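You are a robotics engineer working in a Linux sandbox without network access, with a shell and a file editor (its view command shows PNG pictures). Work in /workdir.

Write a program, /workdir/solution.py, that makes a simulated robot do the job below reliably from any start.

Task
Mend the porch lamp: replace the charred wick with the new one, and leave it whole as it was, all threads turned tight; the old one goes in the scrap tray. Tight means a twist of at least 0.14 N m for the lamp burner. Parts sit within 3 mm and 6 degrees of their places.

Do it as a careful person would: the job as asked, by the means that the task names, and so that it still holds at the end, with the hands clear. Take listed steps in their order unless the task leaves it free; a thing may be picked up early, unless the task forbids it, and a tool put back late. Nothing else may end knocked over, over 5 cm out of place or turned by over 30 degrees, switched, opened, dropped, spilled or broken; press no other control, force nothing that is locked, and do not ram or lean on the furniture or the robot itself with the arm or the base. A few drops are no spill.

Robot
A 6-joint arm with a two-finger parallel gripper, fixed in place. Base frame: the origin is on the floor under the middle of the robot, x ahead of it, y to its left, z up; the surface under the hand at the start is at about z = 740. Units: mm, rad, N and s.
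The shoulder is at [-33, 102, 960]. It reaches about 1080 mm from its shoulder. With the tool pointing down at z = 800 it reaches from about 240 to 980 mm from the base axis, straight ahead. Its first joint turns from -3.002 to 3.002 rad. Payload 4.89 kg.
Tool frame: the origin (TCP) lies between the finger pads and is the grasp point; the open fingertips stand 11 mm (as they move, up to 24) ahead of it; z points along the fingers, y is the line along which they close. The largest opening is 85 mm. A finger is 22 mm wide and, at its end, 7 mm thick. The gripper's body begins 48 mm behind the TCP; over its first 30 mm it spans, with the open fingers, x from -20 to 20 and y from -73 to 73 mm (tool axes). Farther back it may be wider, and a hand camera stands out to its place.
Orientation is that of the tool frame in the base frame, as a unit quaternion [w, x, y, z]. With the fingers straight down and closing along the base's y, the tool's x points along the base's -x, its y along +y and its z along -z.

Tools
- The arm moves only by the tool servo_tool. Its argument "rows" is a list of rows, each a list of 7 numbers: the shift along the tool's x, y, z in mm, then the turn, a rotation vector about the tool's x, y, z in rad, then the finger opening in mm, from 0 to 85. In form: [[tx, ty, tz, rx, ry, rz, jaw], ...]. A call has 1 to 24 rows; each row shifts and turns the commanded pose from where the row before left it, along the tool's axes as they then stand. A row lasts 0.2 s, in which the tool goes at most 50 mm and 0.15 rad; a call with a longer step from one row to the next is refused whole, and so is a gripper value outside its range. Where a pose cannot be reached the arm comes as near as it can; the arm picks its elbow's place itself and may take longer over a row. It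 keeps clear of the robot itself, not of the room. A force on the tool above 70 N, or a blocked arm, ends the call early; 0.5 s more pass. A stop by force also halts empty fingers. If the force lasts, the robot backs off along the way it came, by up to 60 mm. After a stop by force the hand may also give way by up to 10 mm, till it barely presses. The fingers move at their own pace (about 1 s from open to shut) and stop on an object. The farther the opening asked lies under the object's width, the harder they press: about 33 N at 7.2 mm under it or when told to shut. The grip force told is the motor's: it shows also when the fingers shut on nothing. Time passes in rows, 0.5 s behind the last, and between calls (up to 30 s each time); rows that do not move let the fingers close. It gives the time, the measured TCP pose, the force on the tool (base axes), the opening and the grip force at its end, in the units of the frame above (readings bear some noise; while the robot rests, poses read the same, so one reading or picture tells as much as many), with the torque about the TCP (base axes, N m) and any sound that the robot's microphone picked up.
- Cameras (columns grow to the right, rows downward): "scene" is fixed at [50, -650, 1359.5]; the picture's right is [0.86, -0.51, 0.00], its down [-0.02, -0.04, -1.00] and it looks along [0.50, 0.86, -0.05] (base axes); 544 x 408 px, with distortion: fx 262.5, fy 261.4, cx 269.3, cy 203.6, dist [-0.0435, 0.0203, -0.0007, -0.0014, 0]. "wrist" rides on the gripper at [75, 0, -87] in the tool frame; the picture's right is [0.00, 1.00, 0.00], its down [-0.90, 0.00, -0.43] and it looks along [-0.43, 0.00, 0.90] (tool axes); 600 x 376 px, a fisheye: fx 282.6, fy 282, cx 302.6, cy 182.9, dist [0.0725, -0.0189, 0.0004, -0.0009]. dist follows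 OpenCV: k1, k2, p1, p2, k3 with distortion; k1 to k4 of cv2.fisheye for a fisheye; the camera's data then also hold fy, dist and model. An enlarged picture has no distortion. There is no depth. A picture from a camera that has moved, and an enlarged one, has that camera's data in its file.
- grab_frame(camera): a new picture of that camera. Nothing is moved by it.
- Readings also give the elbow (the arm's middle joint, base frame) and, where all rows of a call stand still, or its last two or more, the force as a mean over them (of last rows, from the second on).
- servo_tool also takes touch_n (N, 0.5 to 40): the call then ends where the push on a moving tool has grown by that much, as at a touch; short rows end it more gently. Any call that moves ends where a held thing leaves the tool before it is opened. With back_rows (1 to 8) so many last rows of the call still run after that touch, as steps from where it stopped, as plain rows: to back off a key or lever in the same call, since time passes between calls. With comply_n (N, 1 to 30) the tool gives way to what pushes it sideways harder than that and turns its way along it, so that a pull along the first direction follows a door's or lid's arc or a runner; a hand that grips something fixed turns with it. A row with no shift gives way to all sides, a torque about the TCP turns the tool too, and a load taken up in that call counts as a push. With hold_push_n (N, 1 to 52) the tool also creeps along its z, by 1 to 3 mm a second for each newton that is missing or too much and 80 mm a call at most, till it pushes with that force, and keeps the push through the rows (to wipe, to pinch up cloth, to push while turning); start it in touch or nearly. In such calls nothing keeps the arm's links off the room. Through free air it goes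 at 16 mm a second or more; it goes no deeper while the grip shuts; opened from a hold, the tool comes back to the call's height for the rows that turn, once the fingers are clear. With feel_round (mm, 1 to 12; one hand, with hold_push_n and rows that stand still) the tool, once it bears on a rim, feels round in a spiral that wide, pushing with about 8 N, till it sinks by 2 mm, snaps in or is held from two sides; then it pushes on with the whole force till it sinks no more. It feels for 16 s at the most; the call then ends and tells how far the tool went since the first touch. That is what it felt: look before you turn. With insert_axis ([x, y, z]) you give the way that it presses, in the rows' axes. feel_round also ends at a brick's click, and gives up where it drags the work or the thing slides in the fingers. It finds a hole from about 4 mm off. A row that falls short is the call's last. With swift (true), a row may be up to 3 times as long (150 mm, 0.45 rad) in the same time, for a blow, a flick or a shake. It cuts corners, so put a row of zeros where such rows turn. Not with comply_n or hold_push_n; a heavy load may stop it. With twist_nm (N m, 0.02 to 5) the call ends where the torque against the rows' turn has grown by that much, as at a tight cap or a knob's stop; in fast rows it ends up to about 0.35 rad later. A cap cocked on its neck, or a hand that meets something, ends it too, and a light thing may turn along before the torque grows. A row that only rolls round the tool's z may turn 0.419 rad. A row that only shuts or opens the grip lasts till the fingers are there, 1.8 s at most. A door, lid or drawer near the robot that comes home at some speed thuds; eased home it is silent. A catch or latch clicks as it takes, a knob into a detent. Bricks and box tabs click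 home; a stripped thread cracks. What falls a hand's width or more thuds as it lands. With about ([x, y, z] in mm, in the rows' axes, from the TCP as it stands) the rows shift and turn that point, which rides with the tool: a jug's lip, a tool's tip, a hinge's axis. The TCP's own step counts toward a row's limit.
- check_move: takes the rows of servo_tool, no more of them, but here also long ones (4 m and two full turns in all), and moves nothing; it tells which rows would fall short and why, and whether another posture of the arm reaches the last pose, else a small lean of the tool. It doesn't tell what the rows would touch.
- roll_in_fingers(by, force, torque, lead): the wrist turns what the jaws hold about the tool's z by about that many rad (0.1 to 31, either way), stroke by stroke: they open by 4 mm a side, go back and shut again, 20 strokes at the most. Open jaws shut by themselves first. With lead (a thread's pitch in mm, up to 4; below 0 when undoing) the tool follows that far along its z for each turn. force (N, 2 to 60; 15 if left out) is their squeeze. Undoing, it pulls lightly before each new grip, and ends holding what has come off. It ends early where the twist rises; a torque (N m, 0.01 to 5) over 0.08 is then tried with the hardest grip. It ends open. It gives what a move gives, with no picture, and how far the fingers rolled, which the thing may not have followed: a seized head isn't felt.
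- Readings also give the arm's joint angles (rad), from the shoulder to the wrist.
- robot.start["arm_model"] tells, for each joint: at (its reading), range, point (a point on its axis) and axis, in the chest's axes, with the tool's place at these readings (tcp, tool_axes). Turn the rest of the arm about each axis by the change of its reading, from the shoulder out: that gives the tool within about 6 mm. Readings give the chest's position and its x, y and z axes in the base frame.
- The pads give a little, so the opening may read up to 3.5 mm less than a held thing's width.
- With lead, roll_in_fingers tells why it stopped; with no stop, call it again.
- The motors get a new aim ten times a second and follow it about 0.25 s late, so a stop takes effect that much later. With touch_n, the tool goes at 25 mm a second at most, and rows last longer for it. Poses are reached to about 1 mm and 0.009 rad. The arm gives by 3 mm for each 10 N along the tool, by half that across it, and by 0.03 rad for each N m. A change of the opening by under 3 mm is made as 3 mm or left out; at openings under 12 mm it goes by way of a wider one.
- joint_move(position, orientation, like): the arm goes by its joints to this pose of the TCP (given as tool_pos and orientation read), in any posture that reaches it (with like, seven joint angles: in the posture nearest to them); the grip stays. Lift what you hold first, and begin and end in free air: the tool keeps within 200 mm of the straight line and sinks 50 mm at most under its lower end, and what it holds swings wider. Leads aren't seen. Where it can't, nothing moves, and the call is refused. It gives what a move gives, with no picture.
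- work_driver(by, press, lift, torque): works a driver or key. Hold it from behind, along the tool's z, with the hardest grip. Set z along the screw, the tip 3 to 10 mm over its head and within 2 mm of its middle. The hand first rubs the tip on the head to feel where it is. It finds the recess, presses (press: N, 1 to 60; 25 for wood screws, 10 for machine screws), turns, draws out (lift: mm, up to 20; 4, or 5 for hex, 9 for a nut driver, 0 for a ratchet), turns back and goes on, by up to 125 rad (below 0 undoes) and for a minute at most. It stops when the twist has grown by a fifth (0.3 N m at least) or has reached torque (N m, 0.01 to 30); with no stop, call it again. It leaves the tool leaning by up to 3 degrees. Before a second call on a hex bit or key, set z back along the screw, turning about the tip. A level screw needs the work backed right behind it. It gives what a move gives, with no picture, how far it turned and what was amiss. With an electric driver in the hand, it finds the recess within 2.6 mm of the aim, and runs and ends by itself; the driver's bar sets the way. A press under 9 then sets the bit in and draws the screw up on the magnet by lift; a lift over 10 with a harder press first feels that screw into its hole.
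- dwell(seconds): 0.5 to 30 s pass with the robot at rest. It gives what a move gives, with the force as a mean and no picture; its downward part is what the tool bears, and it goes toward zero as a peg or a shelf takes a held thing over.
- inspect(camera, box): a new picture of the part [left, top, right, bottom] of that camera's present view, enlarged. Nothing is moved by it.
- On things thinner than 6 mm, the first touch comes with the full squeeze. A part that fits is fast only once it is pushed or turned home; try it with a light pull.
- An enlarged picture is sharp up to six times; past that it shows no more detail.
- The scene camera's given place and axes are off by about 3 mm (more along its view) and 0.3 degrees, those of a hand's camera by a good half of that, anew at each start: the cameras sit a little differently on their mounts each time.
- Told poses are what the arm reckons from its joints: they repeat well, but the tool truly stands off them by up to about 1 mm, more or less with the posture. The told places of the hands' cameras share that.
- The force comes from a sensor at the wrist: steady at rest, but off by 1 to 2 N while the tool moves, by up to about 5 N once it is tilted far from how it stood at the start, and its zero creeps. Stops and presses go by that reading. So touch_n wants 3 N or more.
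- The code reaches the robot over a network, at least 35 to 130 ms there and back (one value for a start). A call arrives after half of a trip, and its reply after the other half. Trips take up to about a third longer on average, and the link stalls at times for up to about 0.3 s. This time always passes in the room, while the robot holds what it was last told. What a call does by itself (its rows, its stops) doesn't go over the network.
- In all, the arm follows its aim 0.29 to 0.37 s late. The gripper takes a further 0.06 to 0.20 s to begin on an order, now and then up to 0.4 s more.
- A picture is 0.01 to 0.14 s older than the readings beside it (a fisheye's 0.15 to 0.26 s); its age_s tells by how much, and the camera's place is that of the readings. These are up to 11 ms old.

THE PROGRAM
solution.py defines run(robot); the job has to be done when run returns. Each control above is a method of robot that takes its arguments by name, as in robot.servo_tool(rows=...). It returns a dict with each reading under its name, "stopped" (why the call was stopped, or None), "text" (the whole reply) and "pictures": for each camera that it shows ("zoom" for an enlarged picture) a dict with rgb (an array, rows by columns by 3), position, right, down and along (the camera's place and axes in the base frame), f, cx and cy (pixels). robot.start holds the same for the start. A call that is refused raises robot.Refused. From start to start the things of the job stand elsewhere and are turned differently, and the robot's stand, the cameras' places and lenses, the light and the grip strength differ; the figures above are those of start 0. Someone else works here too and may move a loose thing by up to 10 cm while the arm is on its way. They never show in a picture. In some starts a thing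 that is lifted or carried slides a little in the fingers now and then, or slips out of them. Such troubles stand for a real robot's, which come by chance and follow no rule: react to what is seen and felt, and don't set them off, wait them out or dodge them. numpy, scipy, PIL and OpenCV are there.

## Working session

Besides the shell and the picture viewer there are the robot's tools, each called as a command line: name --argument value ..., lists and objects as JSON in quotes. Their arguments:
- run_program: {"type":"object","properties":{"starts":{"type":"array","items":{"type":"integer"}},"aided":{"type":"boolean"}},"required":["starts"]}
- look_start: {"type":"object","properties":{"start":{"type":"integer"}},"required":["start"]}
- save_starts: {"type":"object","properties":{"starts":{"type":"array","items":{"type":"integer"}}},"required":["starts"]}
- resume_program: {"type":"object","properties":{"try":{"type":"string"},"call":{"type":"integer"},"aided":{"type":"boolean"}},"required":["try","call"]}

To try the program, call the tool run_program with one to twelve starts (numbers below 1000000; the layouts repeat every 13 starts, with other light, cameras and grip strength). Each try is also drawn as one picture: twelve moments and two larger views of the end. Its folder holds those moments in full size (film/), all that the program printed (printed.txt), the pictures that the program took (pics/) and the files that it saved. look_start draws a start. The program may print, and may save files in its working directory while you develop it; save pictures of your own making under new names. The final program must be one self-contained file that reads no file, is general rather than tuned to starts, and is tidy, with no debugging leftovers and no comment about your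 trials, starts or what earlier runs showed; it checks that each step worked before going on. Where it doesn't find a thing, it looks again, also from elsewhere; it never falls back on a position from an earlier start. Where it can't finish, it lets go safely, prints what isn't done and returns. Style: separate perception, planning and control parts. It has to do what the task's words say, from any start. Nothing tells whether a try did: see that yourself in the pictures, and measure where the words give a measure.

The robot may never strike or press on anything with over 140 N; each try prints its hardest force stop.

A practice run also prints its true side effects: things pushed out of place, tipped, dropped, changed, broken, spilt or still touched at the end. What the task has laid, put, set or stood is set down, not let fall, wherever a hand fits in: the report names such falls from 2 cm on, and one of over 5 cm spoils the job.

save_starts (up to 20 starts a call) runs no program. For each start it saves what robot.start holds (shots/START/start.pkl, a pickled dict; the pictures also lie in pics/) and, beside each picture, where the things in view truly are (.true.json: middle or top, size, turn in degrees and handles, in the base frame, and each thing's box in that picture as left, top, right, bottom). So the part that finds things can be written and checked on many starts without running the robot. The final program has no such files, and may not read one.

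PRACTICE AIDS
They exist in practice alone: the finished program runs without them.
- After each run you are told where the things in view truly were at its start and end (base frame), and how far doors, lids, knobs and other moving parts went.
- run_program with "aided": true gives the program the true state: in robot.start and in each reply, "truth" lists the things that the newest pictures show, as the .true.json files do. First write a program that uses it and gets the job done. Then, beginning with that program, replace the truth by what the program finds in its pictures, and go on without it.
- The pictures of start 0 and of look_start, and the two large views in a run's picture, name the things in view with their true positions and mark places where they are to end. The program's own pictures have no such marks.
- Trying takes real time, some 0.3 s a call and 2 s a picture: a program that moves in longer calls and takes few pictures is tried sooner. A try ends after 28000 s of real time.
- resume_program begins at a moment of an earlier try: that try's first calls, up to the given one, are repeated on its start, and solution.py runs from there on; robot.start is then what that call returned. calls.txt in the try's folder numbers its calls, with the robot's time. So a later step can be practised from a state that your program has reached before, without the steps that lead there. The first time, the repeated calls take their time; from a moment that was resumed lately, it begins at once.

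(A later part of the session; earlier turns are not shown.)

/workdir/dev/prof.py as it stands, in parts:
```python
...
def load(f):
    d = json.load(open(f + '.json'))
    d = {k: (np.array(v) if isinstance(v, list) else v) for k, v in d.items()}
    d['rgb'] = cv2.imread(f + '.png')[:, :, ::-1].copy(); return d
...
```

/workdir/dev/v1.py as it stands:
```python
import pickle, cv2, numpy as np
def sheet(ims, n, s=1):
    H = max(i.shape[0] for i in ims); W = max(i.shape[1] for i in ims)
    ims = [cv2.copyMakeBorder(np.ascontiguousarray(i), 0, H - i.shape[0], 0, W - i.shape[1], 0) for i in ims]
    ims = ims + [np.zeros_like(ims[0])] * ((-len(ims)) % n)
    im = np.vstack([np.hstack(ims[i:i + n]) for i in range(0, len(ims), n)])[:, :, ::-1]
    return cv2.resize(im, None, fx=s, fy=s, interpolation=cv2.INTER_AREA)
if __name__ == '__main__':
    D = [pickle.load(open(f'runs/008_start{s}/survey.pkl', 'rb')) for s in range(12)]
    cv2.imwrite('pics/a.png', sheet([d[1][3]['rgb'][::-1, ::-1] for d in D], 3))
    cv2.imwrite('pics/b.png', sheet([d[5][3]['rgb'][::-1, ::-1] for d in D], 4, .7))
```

View /workdir/pics/a.png

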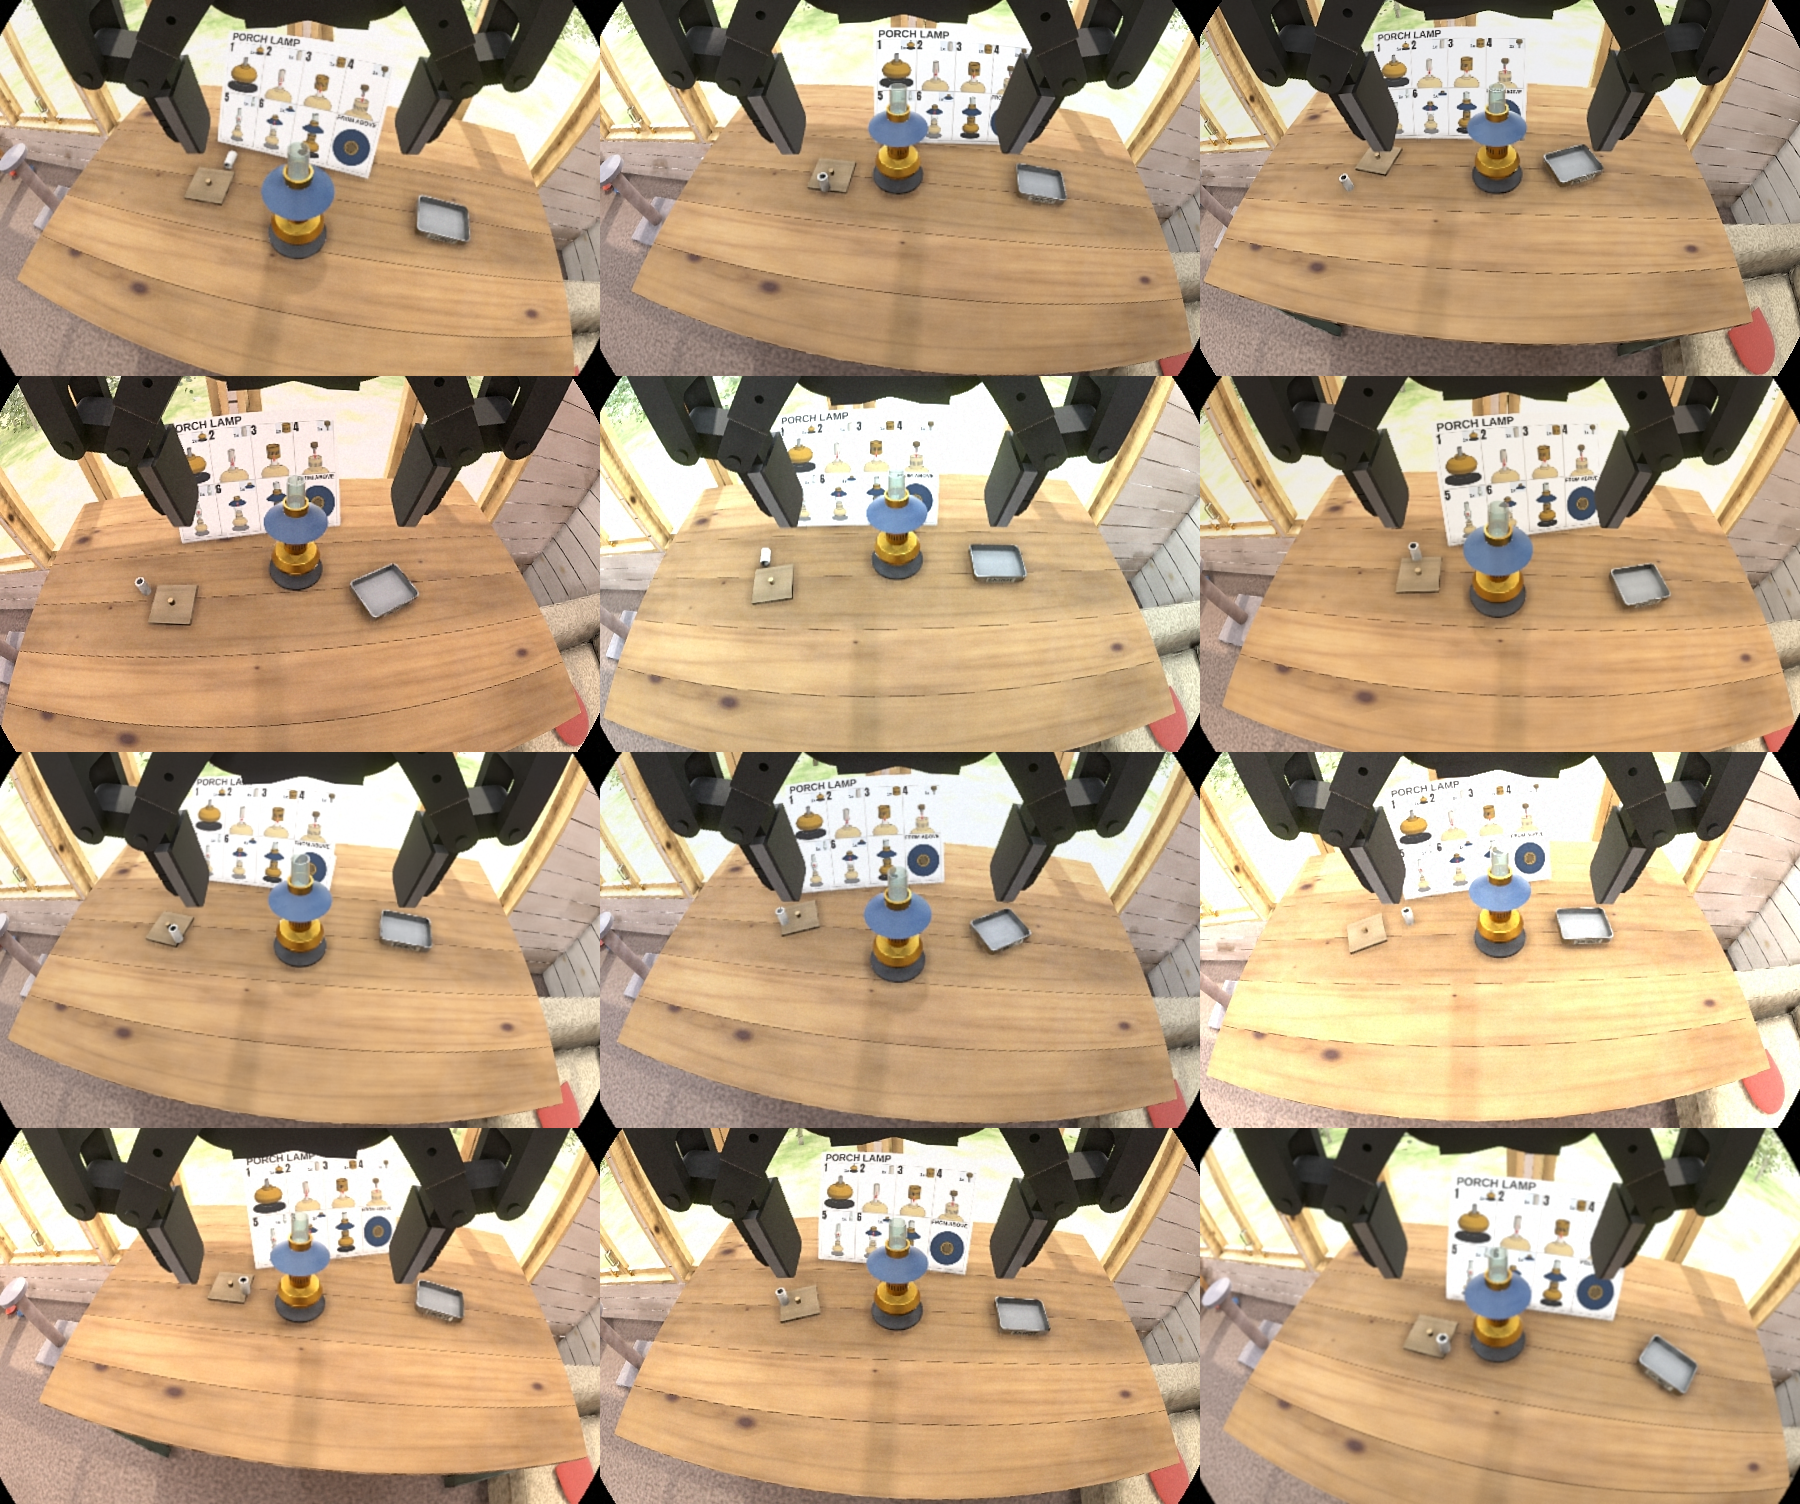

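View /workdir/pics/b.png

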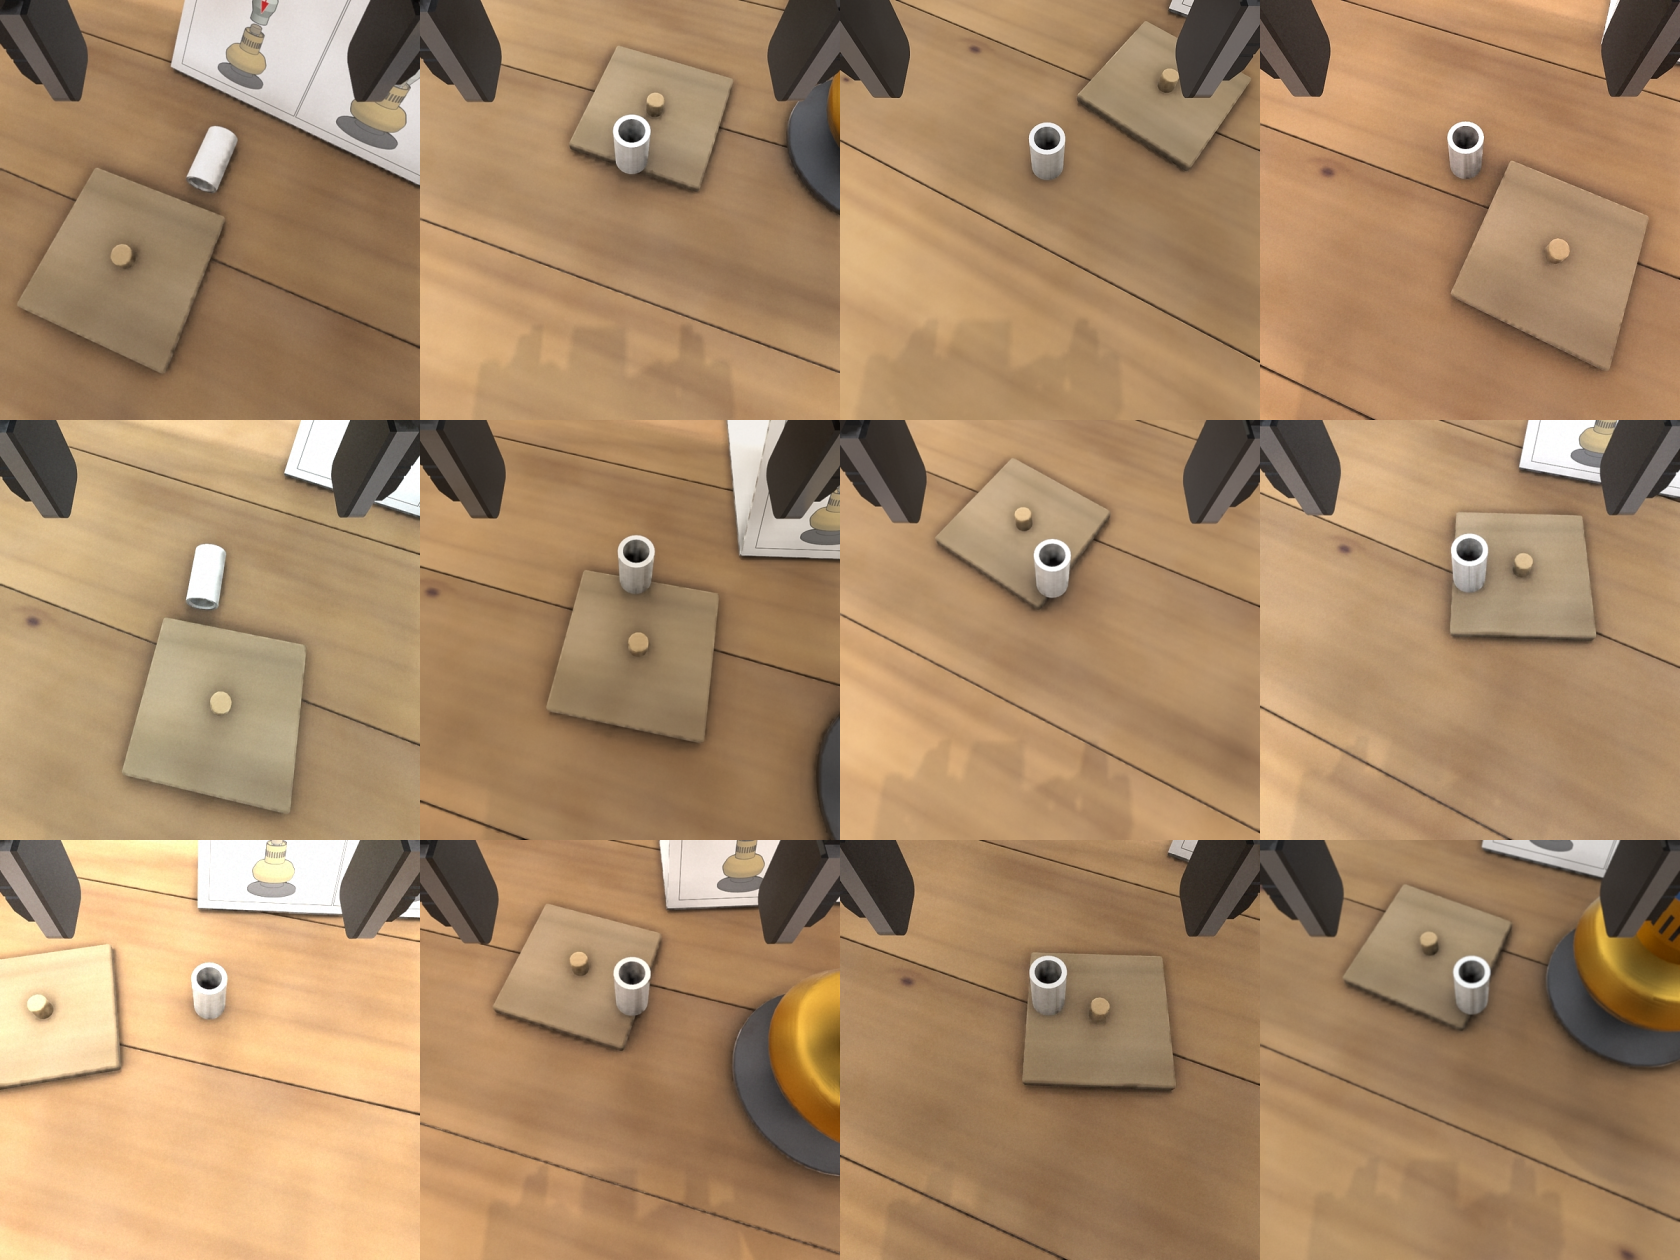

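```bash
cd /workdir; cat > dev/core0.py <<'EOF'
import cv2
import numpy as np
from scipy.optimize import least_squares
from scipy.spatial.transform import Rotation

UP = np.array([0.0, 0.0, 1.0])

def unit(v):
    v = np.asarray(v, float)
    return v / np.linalg.norm(v, axis=-1, keepdims=True)

def turn(rotvec):
    return Rotation.from_rotvec(rotvec).as_matrix()

class View:
    def __init__(self, pic, mount=np.zeros(6)):
        self.pic = pic
        self.rgb = np.asarray(pic['rgb'], np.float32)
        self.told_eye = np.array(pic['position'], float)
        self.told_axes = np.array([pic['right'], pic['down'], pic['along']], float)
        self.remount(mount)
        img = cv2.GaussianBlur(self.rgb, (0, 0), 1.0)
        self.gx = cv2.Sobel(img, cv2.CV_32F, 1, 0, scale=1 / 8)
        self.gy = cv2.Sobel(img, cv2.CV_32F, 0, 1, scale=1 / 8)
    def remount(self, mount):
        self.eye = self.told_eye + mount[:3] @ self.told_axes
        self.axes = turn(mount[3:]) @ self.told_axes
    def project(self, P):
        c = (np.asarray(P, float) - self.eye) @ self.axes.T
        pic = self.pic
        xy = c[..., :2] / c[..., 2:]
        return xy * pic['f'] + [pic['cx'], pic['cy']]
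    def edges_near(self, uv, n, w):
        s = np.arange(-w, w + .01, .5)
        q = (uv[:, None] + s[None, :, None] * n[:, None]).astype(np.float32)
        gx = cv2.remap(self.gx, q[..., 0], q[..., 1], cv2.INTER_LINEAR); gy = cv2.remap(self.gy, q[..., 0], q[..., 1], cv2.INTER_LINEAR)
        nx, ny = n[:, 0, None, None], n[:, 1, None, None]
        a = np.linalg.norm(gx * nx + gy * ny, axis=2); t = np.linalg.norm(gy * nx - gx * ny, axis=2)
        m = a[:, 1:-1]
        peak = (m >= a[:, :-2]) & (m > a[:, 2:]) & (m > 2 * t[:, 1:-1]) & (m > 2.5)
        merit = peak * m / (m + 8) * np.exp(-.5 * (s[1:-1] / (.7 * w)) ** 2)
        k = merit.argmax(1); i = np.arange(len(k))
        l, c, r = a[i, k], a[i, k + 1], a[i, k + 2]
        off = s[k + 1] + .25 * (r - l) / np.maximum(2 * c - l - r, 1e-6)
        return off, merit[i, k] > 0, c
EOF
cat > dev/geo.py <<'EOF'
import sys, pickle; sys.path.insert(0, 'dev')
from core0 import *
from v1 import sheet
M = pickle.load(open('runs/007_start0/multi.pkl', 'rb')); S = pickle.load(open('runs/008_start0/survey.pkl', 'rb'))
# name: (xy, [(r, z, arc)])   arc: half-angle about the direction to the camera (deg)
G = dict(font=([437, 567], [(7.3, 856, 180), (4.8, 856, 180), (18, 828, 130), (13.3, 828, 120), (18, 818, 50)]),
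         shade=([511, 394], [(23.2, 788, 180), (19.6, 788, 180), (62, 740.5, 130), (23.2, 770, 50)]),
         burner=([292, 524], [(23.9, 785, 180), (22.2, 785, 180), (11.6, 773.5, 180), (23.9, 740, 50)]),
         spreader=([351, 471], [(13.3, 766, 60)]),
         chimney=([301, 609], [(16, 875, 180), (13.6, 875, 180)]),
         old=([726, 401], [(10.5, 786, 180), (7.7, 786, 180), (10.5, 744, 50)]),
         lamp=([437, 567], [(16, 987, 180), (13.6, 987, 180), (23.2, 940, 120), (19.6, 940, 100), (62, 891.5, 120)]))
obs = [(m[0], View(m[3])) for m in M] + [('lamp', View(s[3])) for s in S[2:5]]
names = list(G)
def unpack(x):
    mount = x[:6] * [1, 1, 1, 1e-3, 1e-3, 1e-3]; i = 6; out = {}
    for n in names:
        k = len(G[n][1]); out[n] = (x[i:i + 2], x[i + 2:i + 2 + 2 * k].reshape(k, 2)); i += 2 + 2 * k
    return mount, out
x = np.concatenate([np.zeros(6)] + [np.concatenate([G[n][0], np.array(G[n][1])[:, :2].ravel()]) for n in names]); x0 = x.copy()
def pts(n, v, g):
    c, rz = g[n]; a0 = np.arctan2(*(v.told_eye[:2] - G[n][0])[::-1]); P = []; T = []
    for (r, z), (_, _, arc) in zip(rz, G[n][1]):
        a = a0 + np.radians(np.arange(-arc, arc, 4.))
        P.append(np.stack([c[0] + r * np.cos(a), c[1] + r * np.sin(a), z + 0 * a], 1)); T.append(np.stack([-np.sin(a), np.cos(a), 0 * a], 1))
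    return np.vstack(P), np.vstack(T)
def draw(x):
    mount, g = unpack(x); ims = []
    for n, v in obs:
        v.remount(mount); im = v.rgb.astype(np.uint8).copy()
        for u in v.project(pts(n, v, g)[0]): cv2.circle(im, tuple(np.round(u * 16).astype(int).tolist()), 16, (255, 0, 0), -1, cv2.LINE_AA, 4)
        ims.append(im)
    cv2.imwrite('pics/a.png', sheet(ims[0::3] + ims[4:5], 4))
# coarse: shift per view by exhaustive search, then solve for mount
shift = []
mount, g = unpack(x)
for n, v in obs:
    P, T = pts(n, v, g); uv = v.project(P); t = unit(v.project(P + .1 * T) - uv); nn = t[:, ::-1] * [1, -1]
    best = (-1, None)
    gx = cv2.GaussianBlur(v.gx, (0, 0), 1.5); gy = cv2.GaussianBlur(v.gy, (0, 0), 1.5)
    for dx in range(-50, 51, 2):
        for dy in range(-50, 51, 2):
            q = np.clip(np.round(uv + [dx, dy]).astype(int), 0, 599)
            a = np.linalg.norm(gx[q[:, 1], q[:, 0]] * nn[:, :1] + gy[q[:, 1], q[:, 0]] * nn[:, 1:], axis=1); sc = np.mean(a / (a + 8))
            if sc > best[0]: best = (sc, np.array([dx, dy]))
    shift.append(best[1]); print(n, best)
for it, w in enumerate([6, 6, 5, 4, 3, 3, 2.5]):
    mount, g = unpack(x); C = []
    for (n, v), sh in zip(obs, shift):
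        v.remount(mount); P, T = pts(n, v, g); uv = v.project(P); t = unit(v.project(P + .1 * T) - uv); nn = t[:, ::-1] * [1, -1]
        if it == 0: uv = uv + sh
        off, ok, _ = v.edges_near(uv, nn, w); C.append((uv + off[:, None] * nn, nn, ok))
    def res(x):
        mount, g = unpack(x); R = []
        for (n, v), (q, nn, ok) in zip(obs, C):
            v.remount(mount); R.append((((v.project(pts(n, v, g)[0]) - q) * nn).sum(1))[ok])
        return np.concatenate(R + [(x - x0) * .3])
    r = least_squares(res, x, loss='soft_l1' if it < 2 else 'cauchy', f_scale=1.0); x = r.x
    print(it, np.median(abs(r.fun)), x[:6].round(2))
mount, g = unpack(x)
for n in names: print(n, g[n][0].round(2), g[n][1].round(2).tolist())
draw(x)
EOF
time python3 dev/geo.py
```

```text
font (np.float64(0.7130989837309943), array([-26,  -4]))
font (np.float64(0.6524730158275874), array([-22,   0]))
font (np.float64(0.6519978670180892), array([-20,  -6]))
shade (np.float64(0.7444590290469855), array([-18,  -2]))
shade (np.float64(0.7308347771232436), array([-10,   4]))
shade (np.float64(0.7330991626681697), array([-8, -6]))
burner (np.float64(0.5062340602668547), array([-18,   0]))
burner (np.float64(0.3998731573408312), array([-24,  -4]))
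burner (np.float64(0.42701475223695384), array([-8,  2]))
spreader (np.float64(0.5038642233446744), array([-32, -14]))
spreader (np.float64(0.6023152178460958), array([-30,   8]))
spreader (np.float64(0.537678826689665), array([-18,  42]))
chimney (np.float64(0.46997608214442943), array([-22,  -2]))
chimney (np.float64(0.4366810689583736), array([-20,   4]))
chimney (np.float64(0.38718216601250394), array([-12,   0]))
old (np.float64(0.2617411584185015), array([-34,  -8]))
old (np.float64(0.25907713007782657), array([-20,   0]))
old (np.float64(0.26500721325773996), array([-32,  -8]))
lamp (np.float64(0.5862745170088866), array([-12,  -2]))
lamp (np.float64(0.6313075065060872), array([-12,   0]))
lamp (np.float64(0.6282065645959534), array([-8, -2]))
0 0.3676468447590271 [ 3.1  -0.61 -0.34  2.06  2.75 -3.  ]
1 0.277763538488697 [2.67 0.09 0.35 0.26 0.45 0.34]
2 0.27732664587923556 [ 2.65  0.14  0.69 -0.27  0.38  0.3 ]
3 0.27754913883302434 [ 2.66  0.15  0.7  -0.29  0.41  0.22]
4 0.27698972375348735 [ 2.65  0.14  0.73 -0.32  0.38  0.27]
5 0.27633419218385696 [ 2.65  0.13  0.74 -0.32  0.37  0.28]
6 0.27681008189665174 [ 2.65  0.13  0.76 -0.33  0.38  0.28]
font [437.26 566.66] [[7.49, 855.47], [4.89, 855.46], [18.38, 828.61], [13.65, 828.63], [18.38, 817.68]]
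shade [511.74 392.82] [[23.43, 787.61], [19.6, 787.63], [61.77, 741.7], [23.21, 769.07]]
burner [291.94 523.47] [[24.35, 784.51], [22.49, 784.5], [12.35, 773.59], [24.26, 739.46]]
spreader [348.72 469.48] [[11.09, 764.95]]
chimney [301.25 608.29] [[16.44, 874.38], [14.19, 874.38]]
old [726.71 400.02] [[11.42, 785.8], [8.27, 785.85], [11.43, 744.26]]
lamp [437.14 566.61] [[16.47, 986.38], [14.17, 986.41], [23.43, 939.16], [19.6, 939.11], [61.74, 893.24]]
real	0m14.800s
user	0m21.571s
sys	0m0.284s
```

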